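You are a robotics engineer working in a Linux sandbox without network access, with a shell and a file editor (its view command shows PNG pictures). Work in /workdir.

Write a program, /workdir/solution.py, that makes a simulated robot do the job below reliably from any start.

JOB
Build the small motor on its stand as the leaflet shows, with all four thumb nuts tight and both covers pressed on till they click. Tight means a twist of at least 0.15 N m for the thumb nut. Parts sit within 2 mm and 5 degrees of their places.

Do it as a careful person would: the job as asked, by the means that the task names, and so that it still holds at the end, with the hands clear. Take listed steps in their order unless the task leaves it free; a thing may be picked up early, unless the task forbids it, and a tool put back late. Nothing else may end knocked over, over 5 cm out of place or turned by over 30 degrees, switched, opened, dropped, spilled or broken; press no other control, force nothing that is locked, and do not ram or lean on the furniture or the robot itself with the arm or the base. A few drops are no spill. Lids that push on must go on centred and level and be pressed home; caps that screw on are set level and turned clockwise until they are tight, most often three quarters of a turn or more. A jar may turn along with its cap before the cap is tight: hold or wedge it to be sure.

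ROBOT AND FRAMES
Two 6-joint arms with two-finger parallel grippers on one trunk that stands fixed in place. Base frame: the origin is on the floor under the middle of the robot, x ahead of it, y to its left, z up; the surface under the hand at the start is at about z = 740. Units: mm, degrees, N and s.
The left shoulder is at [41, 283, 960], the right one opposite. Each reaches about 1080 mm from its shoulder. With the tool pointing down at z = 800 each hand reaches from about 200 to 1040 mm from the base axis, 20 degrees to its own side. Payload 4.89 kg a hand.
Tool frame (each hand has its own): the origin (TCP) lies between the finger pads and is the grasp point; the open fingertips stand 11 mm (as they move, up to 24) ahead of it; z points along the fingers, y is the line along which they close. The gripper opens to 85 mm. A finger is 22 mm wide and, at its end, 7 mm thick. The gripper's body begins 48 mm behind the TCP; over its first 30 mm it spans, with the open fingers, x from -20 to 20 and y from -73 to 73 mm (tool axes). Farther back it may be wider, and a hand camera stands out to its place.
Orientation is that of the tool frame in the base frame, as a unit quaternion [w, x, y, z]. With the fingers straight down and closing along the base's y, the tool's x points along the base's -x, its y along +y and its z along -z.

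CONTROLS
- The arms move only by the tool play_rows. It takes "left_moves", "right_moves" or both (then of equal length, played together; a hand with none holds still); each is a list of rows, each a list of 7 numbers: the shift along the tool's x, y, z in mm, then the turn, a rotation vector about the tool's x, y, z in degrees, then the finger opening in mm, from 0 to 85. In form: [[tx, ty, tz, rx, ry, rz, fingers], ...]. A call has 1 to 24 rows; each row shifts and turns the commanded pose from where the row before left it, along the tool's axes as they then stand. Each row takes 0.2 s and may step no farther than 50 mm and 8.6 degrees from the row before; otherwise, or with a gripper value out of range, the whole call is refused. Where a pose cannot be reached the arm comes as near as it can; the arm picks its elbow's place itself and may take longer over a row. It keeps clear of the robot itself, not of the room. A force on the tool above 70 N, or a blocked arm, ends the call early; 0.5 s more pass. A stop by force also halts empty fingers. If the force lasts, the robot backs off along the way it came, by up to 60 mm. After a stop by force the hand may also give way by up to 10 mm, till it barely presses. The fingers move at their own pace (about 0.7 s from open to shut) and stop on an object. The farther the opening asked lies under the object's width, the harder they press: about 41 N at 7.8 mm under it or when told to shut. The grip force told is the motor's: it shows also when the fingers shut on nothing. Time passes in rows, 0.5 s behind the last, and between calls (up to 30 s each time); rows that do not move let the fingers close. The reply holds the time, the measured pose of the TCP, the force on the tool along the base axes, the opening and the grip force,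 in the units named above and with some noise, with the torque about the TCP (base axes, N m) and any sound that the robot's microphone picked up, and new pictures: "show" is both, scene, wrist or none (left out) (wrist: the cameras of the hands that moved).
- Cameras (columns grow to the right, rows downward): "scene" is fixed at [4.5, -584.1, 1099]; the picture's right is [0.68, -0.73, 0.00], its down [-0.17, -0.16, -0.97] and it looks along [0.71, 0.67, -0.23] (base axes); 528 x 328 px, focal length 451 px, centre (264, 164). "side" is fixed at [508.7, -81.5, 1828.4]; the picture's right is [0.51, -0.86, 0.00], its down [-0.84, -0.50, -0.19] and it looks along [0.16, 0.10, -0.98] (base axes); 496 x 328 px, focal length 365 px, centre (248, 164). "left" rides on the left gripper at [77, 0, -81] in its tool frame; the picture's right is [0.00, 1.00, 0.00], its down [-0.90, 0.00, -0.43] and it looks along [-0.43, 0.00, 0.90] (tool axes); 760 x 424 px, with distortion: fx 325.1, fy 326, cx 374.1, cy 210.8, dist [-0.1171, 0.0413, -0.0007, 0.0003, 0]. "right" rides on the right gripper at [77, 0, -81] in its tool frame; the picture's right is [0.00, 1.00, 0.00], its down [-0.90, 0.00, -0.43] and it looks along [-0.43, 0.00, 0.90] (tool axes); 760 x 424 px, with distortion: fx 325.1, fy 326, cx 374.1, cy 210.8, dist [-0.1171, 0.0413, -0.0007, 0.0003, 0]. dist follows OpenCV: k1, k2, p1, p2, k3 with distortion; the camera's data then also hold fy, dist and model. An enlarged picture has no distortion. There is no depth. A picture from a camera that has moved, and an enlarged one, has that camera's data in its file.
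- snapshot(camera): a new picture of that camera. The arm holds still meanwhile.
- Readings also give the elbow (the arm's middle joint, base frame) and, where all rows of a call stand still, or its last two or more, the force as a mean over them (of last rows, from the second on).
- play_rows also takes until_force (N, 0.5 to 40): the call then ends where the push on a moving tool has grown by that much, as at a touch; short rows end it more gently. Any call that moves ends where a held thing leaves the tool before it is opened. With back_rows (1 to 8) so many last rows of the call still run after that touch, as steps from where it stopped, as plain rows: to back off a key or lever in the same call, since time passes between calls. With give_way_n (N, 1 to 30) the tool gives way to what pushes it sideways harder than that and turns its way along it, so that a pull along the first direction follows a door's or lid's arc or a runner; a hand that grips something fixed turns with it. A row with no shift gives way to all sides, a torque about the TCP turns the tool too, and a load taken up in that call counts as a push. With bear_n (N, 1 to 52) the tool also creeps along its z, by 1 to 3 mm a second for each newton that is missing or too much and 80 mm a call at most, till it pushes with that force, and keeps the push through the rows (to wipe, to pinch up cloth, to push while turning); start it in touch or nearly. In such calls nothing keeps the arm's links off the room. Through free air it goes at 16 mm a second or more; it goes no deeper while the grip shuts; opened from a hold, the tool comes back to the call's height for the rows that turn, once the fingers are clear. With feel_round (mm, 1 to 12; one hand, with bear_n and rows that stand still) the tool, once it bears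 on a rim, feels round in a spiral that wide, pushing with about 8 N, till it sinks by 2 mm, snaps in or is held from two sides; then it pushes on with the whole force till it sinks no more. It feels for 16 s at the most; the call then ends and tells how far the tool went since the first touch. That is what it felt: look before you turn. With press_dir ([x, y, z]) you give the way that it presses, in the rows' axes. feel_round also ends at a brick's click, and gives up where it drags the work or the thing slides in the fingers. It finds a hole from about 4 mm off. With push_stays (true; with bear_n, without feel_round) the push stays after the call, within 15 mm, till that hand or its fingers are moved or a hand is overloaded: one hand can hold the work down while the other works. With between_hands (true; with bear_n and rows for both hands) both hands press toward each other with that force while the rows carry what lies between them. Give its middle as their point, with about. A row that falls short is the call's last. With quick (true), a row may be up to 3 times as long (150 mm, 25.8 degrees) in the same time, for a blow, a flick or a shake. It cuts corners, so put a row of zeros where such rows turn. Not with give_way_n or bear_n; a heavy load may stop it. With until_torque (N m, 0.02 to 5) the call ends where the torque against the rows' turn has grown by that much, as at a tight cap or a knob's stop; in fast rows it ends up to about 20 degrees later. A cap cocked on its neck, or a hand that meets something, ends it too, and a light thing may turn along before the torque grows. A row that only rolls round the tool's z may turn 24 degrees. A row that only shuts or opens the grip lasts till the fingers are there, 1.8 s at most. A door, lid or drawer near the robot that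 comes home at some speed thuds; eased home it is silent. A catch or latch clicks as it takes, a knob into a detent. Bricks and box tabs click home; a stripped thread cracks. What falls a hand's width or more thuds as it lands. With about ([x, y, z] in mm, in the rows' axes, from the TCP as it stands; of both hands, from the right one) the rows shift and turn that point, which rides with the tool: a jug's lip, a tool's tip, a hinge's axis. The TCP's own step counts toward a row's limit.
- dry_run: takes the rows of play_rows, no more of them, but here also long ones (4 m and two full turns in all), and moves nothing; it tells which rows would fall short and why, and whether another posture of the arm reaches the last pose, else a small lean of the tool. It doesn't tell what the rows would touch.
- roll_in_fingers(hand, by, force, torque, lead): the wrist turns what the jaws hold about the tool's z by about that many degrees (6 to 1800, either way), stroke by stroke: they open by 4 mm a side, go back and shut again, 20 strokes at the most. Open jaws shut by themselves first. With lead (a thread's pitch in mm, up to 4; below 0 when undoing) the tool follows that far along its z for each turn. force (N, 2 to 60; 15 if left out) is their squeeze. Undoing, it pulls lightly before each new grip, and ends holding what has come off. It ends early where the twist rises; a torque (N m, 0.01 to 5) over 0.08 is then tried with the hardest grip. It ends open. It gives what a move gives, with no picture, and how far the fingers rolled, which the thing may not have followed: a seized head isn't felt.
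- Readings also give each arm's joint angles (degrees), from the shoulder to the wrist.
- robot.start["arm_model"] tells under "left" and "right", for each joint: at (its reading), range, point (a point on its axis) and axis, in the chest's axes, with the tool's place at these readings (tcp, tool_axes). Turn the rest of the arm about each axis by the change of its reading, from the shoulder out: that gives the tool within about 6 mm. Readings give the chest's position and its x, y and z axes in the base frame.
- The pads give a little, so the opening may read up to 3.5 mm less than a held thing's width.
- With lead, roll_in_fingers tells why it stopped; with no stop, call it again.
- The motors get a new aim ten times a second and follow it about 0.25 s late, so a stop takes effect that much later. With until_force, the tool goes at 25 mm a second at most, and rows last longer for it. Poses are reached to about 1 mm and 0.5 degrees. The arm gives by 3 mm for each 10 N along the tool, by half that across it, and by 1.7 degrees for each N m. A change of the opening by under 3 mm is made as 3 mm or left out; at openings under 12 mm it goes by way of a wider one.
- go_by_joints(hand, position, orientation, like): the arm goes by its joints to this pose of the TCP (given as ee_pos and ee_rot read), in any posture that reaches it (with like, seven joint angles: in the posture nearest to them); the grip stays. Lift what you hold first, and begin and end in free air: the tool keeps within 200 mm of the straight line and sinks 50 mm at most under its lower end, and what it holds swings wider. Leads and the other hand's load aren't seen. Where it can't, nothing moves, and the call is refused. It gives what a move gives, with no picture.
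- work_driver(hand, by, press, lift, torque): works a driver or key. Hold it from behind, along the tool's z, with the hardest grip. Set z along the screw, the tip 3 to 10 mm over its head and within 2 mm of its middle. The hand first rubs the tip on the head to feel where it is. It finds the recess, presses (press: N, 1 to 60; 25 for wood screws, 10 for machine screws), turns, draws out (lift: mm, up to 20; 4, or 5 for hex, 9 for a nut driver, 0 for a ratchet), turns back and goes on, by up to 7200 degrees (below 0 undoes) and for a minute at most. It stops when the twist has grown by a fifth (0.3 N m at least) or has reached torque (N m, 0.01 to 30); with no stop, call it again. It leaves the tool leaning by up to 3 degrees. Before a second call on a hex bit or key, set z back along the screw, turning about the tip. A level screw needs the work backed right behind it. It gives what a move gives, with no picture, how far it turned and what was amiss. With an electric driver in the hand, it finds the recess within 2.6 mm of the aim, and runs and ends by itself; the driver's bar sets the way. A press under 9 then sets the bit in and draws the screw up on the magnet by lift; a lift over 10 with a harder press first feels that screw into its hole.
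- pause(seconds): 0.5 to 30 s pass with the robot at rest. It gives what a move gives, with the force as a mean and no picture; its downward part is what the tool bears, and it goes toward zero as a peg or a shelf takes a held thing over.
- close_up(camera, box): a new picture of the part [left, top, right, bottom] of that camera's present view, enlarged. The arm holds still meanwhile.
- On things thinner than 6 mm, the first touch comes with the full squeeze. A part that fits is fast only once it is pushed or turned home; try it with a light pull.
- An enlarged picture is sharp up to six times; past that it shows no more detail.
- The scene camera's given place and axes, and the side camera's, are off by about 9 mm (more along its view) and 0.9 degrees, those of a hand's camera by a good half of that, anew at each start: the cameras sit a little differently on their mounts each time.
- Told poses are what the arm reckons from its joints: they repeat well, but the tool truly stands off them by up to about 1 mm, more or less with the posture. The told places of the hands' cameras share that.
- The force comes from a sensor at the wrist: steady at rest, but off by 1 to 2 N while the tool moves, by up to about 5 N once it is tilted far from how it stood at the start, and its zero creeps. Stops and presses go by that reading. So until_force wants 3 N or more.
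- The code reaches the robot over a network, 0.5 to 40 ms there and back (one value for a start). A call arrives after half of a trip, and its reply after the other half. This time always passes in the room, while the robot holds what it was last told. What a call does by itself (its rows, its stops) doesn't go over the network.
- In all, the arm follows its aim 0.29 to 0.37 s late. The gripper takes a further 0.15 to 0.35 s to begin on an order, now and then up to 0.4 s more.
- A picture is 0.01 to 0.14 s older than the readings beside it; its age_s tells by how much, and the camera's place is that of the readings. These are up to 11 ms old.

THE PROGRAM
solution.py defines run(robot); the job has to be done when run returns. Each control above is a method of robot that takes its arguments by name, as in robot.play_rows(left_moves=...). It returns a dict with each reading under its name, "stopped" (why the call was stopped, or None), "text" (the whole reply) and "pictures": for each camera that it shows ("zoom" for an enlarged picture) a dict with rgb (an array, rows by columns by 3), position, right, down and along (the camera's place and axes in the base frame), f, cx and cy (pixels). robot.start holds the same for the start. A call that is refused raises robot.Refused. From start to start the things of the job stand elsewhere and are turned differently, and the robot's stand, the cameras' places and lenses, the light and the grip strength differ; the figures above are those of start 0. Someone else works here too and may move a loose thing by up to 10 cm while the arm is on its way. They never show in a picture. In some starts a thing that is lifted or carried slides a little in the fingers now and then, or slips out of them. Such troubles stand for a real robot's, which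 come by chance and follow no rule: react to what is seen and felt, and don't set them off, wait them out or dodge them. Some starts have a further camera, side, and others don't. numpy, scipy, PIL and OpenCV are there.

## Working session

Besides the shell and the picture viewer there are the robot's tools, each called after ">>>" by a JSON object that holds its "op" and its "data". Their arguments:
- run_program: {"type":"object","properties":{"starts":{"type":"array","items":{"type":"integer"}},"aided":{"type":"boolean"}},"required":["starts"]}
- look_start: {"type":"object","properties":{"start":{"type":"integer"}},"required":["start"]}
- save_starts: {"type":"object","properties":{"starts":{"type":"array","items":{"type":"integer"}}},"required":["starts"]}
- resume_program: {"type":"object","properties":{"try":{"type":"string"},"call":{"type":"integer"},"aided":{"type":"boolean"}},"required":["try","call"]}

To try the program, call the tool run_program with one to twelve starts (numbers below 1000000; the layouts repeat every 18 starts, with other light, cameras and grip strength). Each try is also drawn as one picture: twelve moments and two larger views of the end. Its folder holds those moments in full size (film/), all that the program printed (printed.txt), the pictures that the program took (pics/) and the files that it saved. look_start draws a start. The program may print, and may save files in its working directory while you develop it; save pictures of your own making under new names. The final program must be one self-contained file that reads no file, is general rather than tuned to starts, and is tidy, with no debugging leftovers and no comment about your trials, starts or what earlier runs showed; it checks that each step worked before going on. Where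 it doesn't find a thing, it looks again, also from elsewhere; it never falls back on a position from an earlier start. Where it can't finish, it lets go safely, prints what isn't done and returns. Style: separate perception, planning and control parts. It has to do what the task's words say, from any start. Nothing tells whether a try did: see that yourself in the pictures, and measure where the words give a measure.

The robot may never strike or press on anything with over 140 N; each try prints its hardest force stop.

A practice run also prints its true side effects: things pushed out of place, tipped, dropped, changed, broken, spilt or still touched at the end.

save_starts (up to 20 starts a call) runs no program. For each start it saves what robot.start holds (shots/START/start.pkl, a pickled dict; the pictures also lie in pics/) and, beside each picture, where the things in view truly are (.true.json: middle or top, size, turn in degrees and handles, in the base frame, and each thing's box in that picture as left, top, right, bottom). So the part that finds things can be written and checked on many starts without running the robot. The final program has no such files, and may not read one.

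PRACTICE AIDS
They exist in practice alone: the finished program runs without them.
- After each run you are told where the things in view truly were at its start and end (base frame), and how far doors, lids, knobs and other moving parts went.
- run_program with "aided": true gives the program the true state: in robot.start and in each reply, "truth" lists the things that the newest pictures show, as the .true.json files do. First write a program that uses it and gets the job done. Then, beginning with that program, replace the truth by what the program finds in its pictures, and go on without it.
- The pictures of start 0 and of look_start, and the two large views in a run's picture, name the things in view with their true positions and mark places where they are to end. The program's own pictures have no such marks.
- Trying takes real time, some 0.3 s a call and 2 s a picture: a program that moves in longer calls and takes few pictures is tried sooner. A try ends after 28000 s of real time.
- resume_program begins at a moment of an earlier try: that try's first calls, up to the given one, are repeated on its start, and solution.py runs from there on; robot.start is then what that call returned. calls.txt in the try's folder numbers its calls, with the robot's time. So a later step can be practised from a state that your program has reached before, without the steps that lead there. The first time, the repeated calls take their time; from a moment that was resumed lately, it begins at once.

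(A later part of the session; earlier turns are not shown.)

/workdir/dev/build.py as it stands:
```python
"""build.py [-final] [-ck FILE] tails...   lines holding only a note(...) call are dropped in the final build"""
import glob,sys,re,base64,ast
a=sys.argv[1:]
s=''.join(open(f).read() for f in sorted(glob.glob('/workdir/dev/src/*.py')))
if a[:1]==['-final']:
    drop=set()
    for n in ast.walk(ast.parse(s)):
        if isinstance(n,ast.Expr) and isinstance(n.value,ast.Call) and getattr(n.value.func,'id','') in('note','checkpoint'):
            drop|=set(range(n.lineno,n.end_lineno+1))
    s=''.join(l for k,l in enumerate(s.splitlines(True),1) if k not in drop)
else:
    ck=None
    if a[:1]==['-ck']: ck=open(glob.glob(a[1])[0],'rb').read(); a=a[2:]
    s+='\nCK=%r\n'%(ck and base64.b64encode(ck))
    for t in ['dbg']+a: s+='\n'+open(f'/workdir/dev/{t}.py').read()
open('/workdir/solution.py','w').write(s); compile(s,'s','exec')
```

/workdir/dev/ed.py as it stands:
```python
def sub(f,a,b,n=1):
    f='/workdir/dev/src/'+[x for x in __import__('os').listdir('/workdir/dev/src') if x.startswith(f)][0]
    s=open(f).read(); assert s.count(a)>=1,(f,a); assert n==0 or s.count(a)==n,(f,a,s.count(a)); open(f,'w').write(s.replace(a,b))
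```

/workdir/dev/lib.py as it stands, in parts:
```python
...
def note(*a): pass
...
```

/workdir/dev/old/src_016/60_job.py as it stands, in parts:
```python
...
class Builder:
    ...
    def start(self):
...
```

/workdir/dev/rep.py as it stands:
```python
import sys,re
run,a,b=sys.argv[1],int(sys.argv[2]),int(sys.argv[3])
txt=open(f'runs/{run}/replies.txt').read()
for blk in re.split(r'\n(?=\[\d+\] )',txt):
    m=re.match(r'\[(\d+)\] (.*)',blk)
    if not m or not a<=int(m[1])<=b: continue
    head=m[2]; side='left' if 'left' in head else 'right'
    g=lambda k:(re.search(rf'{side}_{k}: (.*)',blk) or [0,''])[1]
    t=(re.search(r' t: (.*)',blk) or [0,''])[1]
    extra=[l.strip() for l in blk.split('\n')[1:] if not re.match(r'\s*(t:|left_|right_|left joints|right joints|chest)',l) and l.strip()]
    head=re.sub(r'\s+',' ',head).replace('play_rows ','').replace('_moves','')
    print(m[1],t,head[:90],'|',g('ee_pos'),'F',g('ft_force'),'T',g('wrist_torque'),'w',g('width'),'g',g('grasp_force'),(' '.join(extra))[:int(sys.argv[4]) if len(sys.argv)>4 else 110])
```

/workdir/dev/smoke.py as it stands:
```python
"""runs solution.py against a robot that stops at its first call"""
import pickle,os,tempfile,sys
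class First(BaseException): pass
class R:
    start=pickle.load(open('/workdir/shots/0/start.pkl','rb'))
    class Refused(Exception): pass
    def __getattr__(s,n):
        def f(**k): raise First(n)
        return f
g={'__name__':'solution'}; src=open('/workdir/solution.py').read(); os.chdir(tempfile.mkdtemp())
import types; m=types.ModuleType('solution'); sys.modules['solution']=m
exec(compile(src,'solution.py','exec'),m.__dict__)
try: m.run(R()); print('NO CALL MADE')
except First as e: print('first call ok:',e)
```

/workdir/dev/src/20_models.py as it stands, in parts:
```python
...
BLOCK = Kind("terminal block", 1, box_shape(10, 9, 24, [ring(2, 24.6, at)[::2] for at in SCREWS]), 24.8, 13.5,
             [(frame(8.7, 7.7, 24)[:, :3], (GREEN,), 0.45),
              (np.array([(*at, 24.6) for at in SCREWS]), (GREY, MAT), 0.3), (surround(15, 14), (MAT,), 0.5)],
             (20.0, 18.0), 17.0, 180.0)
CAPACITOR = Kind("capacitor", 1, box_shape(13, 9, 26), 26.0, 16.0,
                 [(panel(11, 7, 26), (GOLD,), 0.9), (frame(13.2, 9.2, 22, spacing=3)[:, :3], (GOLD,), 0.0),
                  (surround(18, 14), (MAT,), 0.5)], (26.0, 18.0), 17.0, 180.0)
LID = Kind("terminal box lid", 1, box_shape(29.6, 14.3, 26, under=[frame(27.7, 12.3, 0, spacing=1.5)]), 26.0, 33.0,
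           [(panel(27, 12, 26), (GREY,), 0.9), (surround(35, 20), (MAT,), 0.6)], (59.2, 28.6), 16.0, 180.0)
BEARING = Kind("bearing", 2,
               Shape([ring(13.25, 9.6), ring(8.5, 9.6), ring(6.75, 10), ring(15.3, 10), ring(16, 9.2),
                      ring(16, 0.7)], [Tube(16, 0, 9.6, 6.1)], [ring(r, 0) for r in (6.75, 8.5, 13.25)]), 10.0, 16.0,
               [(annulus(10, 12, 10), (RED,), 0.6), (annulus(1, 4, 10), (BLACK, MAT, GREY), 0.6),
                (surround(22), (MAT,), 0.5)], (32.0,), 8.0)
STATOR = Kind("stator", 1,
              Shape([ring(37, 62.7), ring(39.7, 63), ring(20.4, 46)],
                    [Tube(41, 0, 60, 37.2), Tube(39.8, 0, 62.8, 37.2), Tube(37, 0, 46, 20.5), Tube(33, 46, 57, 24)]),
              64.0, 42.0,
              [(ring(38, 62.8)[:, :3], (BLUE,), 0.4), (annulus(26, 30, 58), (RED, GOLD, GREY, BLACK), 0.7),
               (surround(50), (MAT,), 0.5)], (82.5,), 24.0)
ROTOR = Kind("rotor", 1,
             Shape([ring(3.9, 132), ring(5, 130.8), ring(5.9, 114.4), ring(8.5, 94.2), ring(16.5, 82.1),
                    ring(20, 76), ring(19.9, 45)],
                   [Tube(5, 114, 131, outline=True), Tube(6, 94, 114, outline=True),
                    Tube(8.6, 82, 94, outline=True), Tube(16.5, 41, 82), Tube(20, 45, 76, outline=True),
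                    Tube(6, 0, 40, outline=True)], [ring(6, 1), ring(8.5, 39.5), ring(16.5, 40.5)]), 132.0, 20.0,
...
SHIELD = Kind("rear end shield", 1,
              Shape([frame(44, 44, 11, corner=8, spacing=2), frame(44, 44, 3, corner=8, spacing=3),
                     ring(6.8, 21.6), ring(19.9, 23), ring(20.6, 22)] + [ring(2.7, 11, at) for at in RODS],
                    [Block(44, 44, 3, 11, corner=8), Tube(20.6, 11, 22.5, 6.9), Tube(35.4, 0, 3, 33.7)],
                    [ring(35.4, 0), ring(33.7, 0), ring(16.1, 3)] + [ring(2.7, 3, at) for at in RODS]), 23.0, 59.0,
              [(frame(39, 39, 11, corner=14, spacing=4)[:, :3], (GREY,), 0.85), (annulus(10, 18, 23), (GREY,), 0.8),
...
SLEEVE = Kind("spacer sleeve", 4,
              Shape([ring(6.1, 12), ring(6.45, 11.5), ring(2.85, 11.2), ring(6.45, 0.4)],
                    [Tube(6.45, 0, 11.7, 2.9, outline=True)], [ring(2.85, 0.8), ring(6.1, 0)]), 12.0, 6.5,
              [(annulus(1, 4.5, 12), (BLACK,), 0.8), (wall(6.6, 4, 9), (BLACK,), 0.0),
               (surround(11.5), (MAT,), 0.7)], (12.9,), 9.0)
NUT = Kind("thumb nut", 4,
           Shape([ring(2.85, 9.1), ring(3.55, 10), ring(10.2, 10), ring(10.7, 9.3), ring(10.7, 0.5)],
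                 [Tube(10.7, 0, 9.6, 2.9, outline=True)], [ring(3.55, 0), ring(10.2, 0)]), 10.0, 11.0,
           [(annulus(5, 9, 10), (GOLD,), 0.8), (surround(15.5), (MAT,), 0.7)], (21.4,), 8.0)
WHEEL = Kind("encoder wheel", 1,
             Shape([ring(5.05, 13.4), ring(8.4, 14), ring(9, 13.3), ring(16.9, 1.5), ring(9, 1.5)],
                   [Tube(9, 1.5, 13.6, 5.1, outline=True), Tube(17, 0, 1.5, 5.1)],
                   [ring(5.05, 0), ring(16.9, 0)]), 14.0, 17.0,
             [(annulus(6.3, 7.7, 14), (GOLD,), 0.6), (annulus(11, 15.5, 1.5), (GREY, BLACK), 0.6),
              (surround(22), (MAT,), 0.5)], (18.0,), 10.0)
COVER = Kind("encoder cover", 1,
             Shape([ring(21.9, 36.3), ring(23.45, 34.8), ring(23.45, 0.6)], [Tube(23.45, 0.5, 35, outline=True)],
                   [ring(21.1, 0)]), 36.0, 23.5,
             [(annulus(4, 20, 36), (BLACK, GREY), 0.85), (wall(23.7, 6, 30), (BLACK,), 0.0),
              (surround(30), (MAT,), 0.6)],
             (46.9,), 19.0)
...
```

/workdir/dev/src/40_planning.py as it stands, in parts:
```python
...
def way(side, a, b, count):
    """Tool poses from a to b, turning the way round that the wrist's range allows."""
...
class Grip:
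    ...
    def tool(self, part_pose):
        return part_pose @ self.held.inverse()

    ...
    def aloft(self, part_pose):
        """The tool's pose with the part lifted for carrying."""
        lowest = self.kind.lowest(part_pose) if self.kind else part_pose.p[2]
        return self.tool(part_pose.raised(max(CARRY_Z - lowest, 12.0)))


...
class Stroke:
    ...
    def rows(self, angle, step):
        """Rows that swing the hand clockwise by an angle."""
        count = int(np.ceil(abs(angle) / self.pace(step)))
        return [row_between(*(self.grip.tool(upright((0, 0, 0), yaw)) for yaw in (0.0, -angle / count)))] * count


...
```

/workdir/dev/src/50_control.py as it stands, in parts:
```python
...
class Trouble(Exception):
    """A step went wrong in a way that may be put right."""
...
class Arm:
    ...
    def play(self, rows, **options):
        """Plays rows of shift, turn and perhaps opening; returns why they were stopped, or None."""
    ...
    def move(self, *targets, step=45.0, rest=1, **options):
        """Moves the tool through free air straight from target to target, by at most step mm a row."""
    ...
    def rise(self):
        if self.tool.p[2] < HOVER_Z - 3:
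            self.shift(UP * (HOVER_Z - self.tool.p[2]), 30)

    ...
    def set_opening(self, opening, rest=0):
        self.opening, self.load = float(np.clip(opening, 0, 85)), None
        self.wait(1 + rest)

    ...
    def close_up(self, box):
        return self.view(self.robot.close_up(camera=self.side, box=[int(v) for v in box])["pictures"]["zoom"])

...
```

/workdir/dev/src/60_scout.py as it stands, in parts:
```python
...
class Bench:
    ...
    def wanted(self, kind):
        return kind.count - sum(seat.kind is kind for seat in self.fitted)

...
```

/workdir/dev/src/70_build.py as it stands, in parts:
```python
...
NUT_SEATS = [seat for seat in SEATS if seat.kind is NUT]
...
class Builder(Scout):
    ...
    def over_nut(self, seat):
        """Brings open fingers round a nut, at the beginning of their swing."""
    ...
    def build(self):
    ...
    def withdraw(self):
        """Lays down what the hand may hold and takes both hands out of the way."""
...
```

View /workdir/v/m.png

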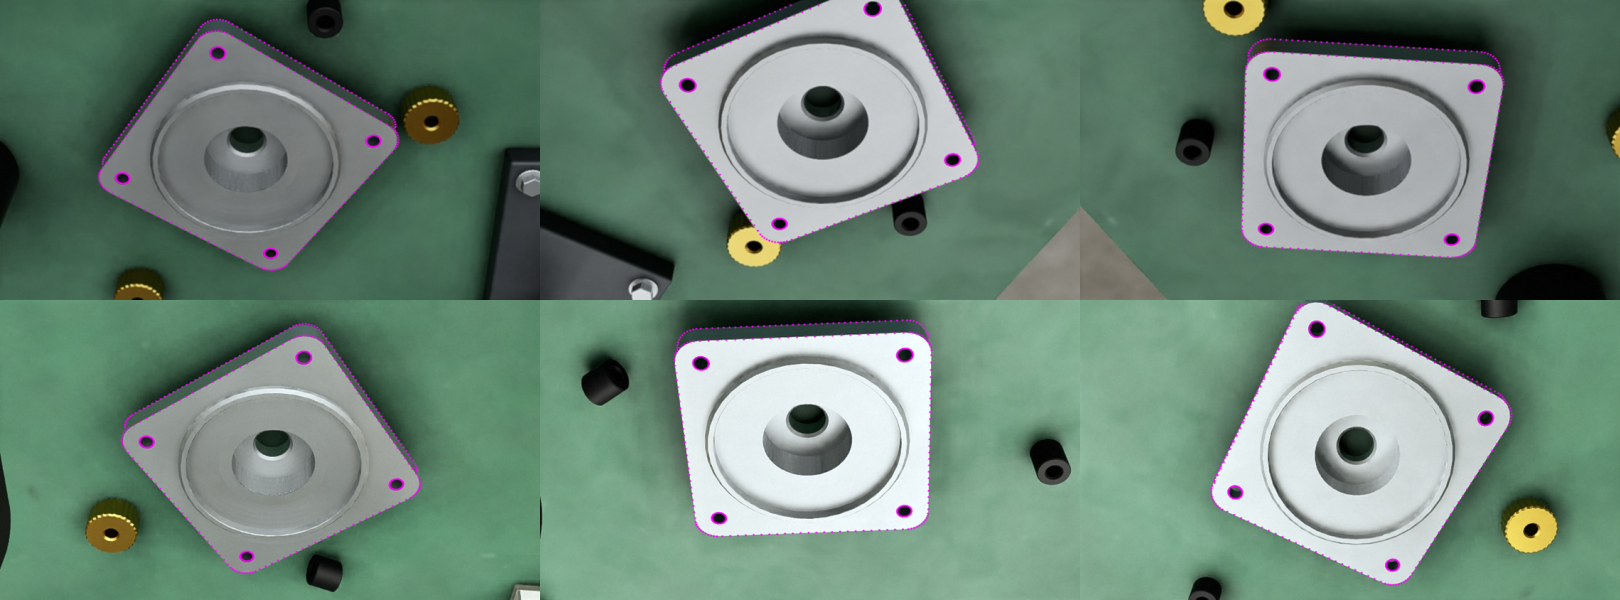

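```bash
cd /workdir; cat dev/pm.py | head -12; python dev/pm.py 029_start39 69 72 77 93 96 99 2>&1 | tail -1; grep -n -A14 '^CAPACITOR' dev/src/20_models.py | head -40; python dev/rep.py 029_start39 70 70;  python dev/rep.py 029_start39 97 97
```

```text
"""pm.py RUN calls... [-c cols] [-s scale] : montage of the program's pictures by call number (turned upright)"""
import argparse,glob
from mont import mont
a=argparse.ArgumentParser(); a.add_argument('run'); a.add_argument('ids',nargs='+'); a.add_argument('-c',type=int,default=3); a.add_argument('-s',type=float,default=.6); a.add_argument('-o',default='m')
a=a.parse_args(); d=sorted(glob.glob(f'/workdir/runs/{a.run}*'))[0]; fs=[]
for i in a.ids:
    lo,hi=(map(int,i.split('-')) if '-' in i else (int(i),int(i)))
    for k in range(lo,hi+1): fs+=glob.glob(f'{d}/p{k:04d}.jpg')
mont(fs,f'/workdir/v/{a.o}.png',min(a.c,len(fs)),True,a.s)
97:CAPACITOR = Kind("capacitor", 1, box_shape(13, 9, 26), 26.0, 16.0,
98-                 [(panel(11, 7, 26), (GOLD,), 0.9), (frame(13.2, 9.2, 22, spacing=3)[:, :3], (GOLD,), 0.0),
99-                  (surround(18, 14), (MAT,), 0.5)], (26.0, 18.0), 17.0, 180.0)
100-LID = Kind("terminal box lid", 1, box_shape(29.6, 14.3, 26, under=[frame(27.7, 12.3, 0, spacing=1.5)]), 26.0, 33.0,
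101-           [(panel(27, 12, 26), (GREY,), 0.9), (surround(35, 20), (MAT,), 0.6)], (59.2, 28.6), 16.0, 180.0)
102-BEARING = Kind("bearing", 2,
103-               Shape([ring(13.25, 9.6), ring(8.5, 9.6), ring(6.75, 10), ring(15.3, 10), ring(16, 9.2),
104-                      ring(16, 0.7)], [Tube(16, 0, 9.6, 6.1)], [ring(r, 0) for r in (6.75, 8.5, 13.25)]), 10.0, 16.0,
105-               [(annulus(10, 12, 10), (RED,), 0.6), (annulus(1, 4, 10), (BLACK, MAT, GREY), 0.6),
106-                (surround(22), (MAT,), 0.5)], (32.0,), 8.0)
107-STATOR = Kind("stator", 1,
108-              Shape([ring(37, 62.7), ring(39.7, 63), ring(20.4, 46)],
109-                    [Tube(41, 0, 60, 37.2), Tube(39.8, 0, 62.8, 37.2), Tube(37, 0, 46, 20.5), Tube(33, 46, 57, 24)]),
110-              64.0, 42.0,
111-              [(ring(38, 62.8)[:, :3], (BLUE,), 0.4), (annulus(26, 30, 58), (RED, GOLD, GREY, BLACK), 0.7),
70 116.6 real=7.6 left=23x[ -29.72 142.42 -160.9 -0.2 -0.05 132.46]0.0 | [611.2, -46.4, 937.5] F [0.4, 0.1, -0.2] T [0.01, 0.06, 0.03] w 0.0 g 33.0 heard: thud stopped in row 12 (left hand): the held thing left the tool; the commanded pose is now the measure
97 178.7 real=16.6 left=24x[ -84.51 -26.77 -132.86 -8.31 51.97 -109.25]0.0 | [593.0, -68.8, 926.6] F [-1.0, -2.0, 0.5] T [0.32, -0.13, -0.03] w 0.0 g 28.6 heard: thud stopped in row 24 (left hand): the held thing left the tool; the commanded pose is now the measure
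```

View /workdir/v/m.png

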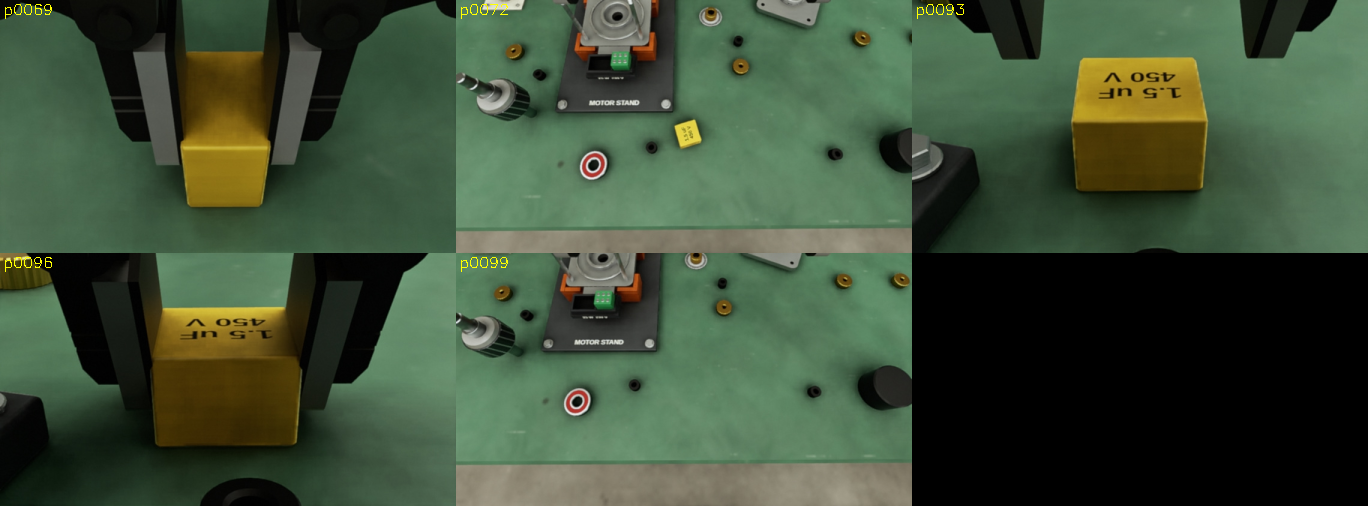

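```bash
cd /workdir; python - <<'E'
import sys; sys.path.insert(0,'dev')
from ed import sub
sub('40','''    yaw: float = 0.0

    def pose(self, stand, yaw=0.0):''','''    yaw: float = 0.0
    clarity: float = 0.48  # the least share of its edges that a picture shows where they belong

    def pose(self, stand, yaw=0.0):''')
sub('40','slack=5.0, yaw=-90.0)','slack=5.0, yaw=-90.0, clarity=0.66)')
sub('60','if fit.support > 0.48 else None','if fit.support > seat.clarity else None')
import pickle,glob
t=pickle.load(open(sorted(glob.glob('runs/027_start4/p00*.cam'))[-1],'rb'))['truth']; print(t[:2])
E
sed -n '/^class Stroke/,/^def plan_stroke/p' dev/src/40*; sed -n '/^def plan_stroke/,$p' dev/src/40* | head -40
```

```text
[{'name': 'ball bearing', 'centre': [968.0, 35.0, 745.0], 'size': [31.0, 31.0, 10.0], 'yaw': 96.0, 'tilt': 0, 'foot_top_z': [740.0, 750.0]}, {'name': 'finned stator', 'centre': [885.0, 382.0, 772.0], 'size': [83.0, 83.0, 64.0], 'yaw': 32.0, 'tilt': 0, 'foot_top_z': [740.0, 804.0]}]
class Stroke:
    """One clockwise swing of the hand about a nut's axis."""
    grip: Grip
    first: float
    last: float

    def pace(self, step):
        """The degrees a row; only a mere roll may go fast."""
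        return min(step, 8.4 if self.grip.lean else 24.0)

    def swings(self, angle, step):
        """An angle in swings that each fit into one call."""
        longest = min(self.first - self.last - 4, 23.5 * self.pace(step))
        return [min(longest, angle - done) for done in np.arange(0, angle - 1, longest)]

    def rows(self, angle, step):
        """Rows that swing the hand clockwise by an angle."""
        count = int(np.ceil(abs(angle) / self.pace(step)))
        return [row_between(*(self.grip.tool(upright((0, 0, 0), yaw)) for yaw in (0.0, -angle / count)))] * count


def plan_stroke(axis, sides, obstacles):
def plan_stroke(axis, sides, obstacles):
    """The longest swing about a seated nut; far from the robot the hand has to lean and swings less far."""
    best, best_merit = None, 0.0
    for lean, side in itertools.product((0.0, 5.0, 9.0, 14.0, 20.0), sides):
        grip = make_grip(side, NUT.height, 7.5, NUT.widths[0], 0.0, lean)
        yaws = np.arange(162, -163, -9) - arm_posture(side, grip.tool(upright(axis)))[1]
        tools = [grip.tool(upright(axis, yaw)) for yaw in yaws]
        free = [reaches(side, tool, 4.0) and clearance(side, tool, grip.width + 9, obstacles) > 1.5 for tool in tools]
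        for (run,) in ndimage.find_objects(ndimage.label(free)[0]):
            stroke = Stroke(grip, yaws[run.start], yaws[run.stop - 1])
            if stroke.first - stroke.last - 3 * lean > best_merit:
                best, best_merit = stroke, stroke.first - stroke.last - 3 * lean
        if best_merit > 200:
            break
    return best
```

```bash
cd /workdir; cat > dev/x13.py <<'E'
# aided: the whole job; the test itself lets go of two parts part-way through their carry; then each nut's true turn against the twist
_put_in=Builder.put_in
def put_in(s,seat,yaw):
    arm=s.arm; grip=arm.load.grip
    if seat.kind in s.drops and s.rng.random()<(1 if s.bench.wanted(seat.kind)==1 else 0.5):
        s.drops.remove(seat.kind)
        a=grip.aloft(arm.tool@grip.held); c=grip.aloft(seat.pose(arm.stand,yaw)); k=s.rng.integers(0,9)
        arm.move(a,*([way(arm.side,a,c,10)[k-1]] if k else []),step=30,rest=0)
        note('DROP',seat.kind,k,arm.tool.p); arm.set_opening(min(arm.width+25,85),rest=2)
        raise Trouble('dropped by the test')
    return _put_in(s,seat,yaw)
Builder.put_in=put_in
def true_nut(arm,place):
    r=arm.robot.close_up(camera=arm.side,box=[280,200,480,312])
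    n=[t for t in r.get('truth') or [] if t['name']=='thumb nut' and np.linalg.norm(np.array(t['centre'][:2])-place.p[:2])<8]
    return (n[0]['yaw'],n[0]['centre'][2]) if n else None
def probe(b,seat):
    stroke,place=b.over_nut(seat); arm=b.arm; wide=arm.opening; free=arm.torque[2]
    out=[true_nut(arm,place)]; arm.set_opening(0)
    for k in range(10):
        arm.play(stroke.rows(2.0,2.0)); t=arm.torque[2]-free; n=true_nut(arm,place); out.append((round(t,2),n and n[0]))
        if t>0.3: break
    arm.set_opening(wide); out.append(true_nut(arm,place)); note('PROBE',out); arm.rise()
Builder.probe=probe
_ck=checkpoint
class _Late(Exception): pass
def checkpoint(b,name):
    _ck(b,name)
    if time.time()-_T0>LIMIT*60: raise _Late()
def main(b):
    if b.bench.stand is None:
        b.rng=np.random.default_rng(int(abs(np.array(b.arms['left'].robot.start['left_ee_pos'])@(1,37,1301))*10))
        pool=[ROTOR,ROTOR,BEARING,BEARING,SHIELD,SHIELD,STATOR,NUT,NUT,SLEEVE,WHEEL,COVER,LID,BLOCK,CAPACITOR]
        b.drops=[pool[k] for k in b.rng.choice(len(pool),2,replace=False)]; note('drops',b.drops)
        b.to_do[-2:-2]=[('check',1,b.probe,(nut,)) for nut in NUT_SEATS]
    try:
        b.build(); print('built')
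    except Stuck as e:
        note('STUCK',b.to_do[0][0],e); print('STUCK',b.to_do[0][0],e)
    b.withdraw()
LIMIT=190
E
python dev/build.py x13; python dev/smoke.py; grep -n '^BLOCK' dev/src/20*; rm -rf runs/016* runs/017* runs/018* runs/019* runs/020* ; du -sh .
```

```text
first call ok: play_rows
93:BLOCK = Kind("terminal block", 1, box_shape(10, 9, 24, [ring(2, 24.6, at)[::2] for at in SCREWS]), 24.8, 13.5,
860M	.
```

```bash
cd /workdir; sed -i 's/box=\[280,200,480,312\]/box=[274,230,474,342]/' dev/x13.py; python dev/build.py x13; python dev/smoke.py
```

```text
first call ok: play_rows
```

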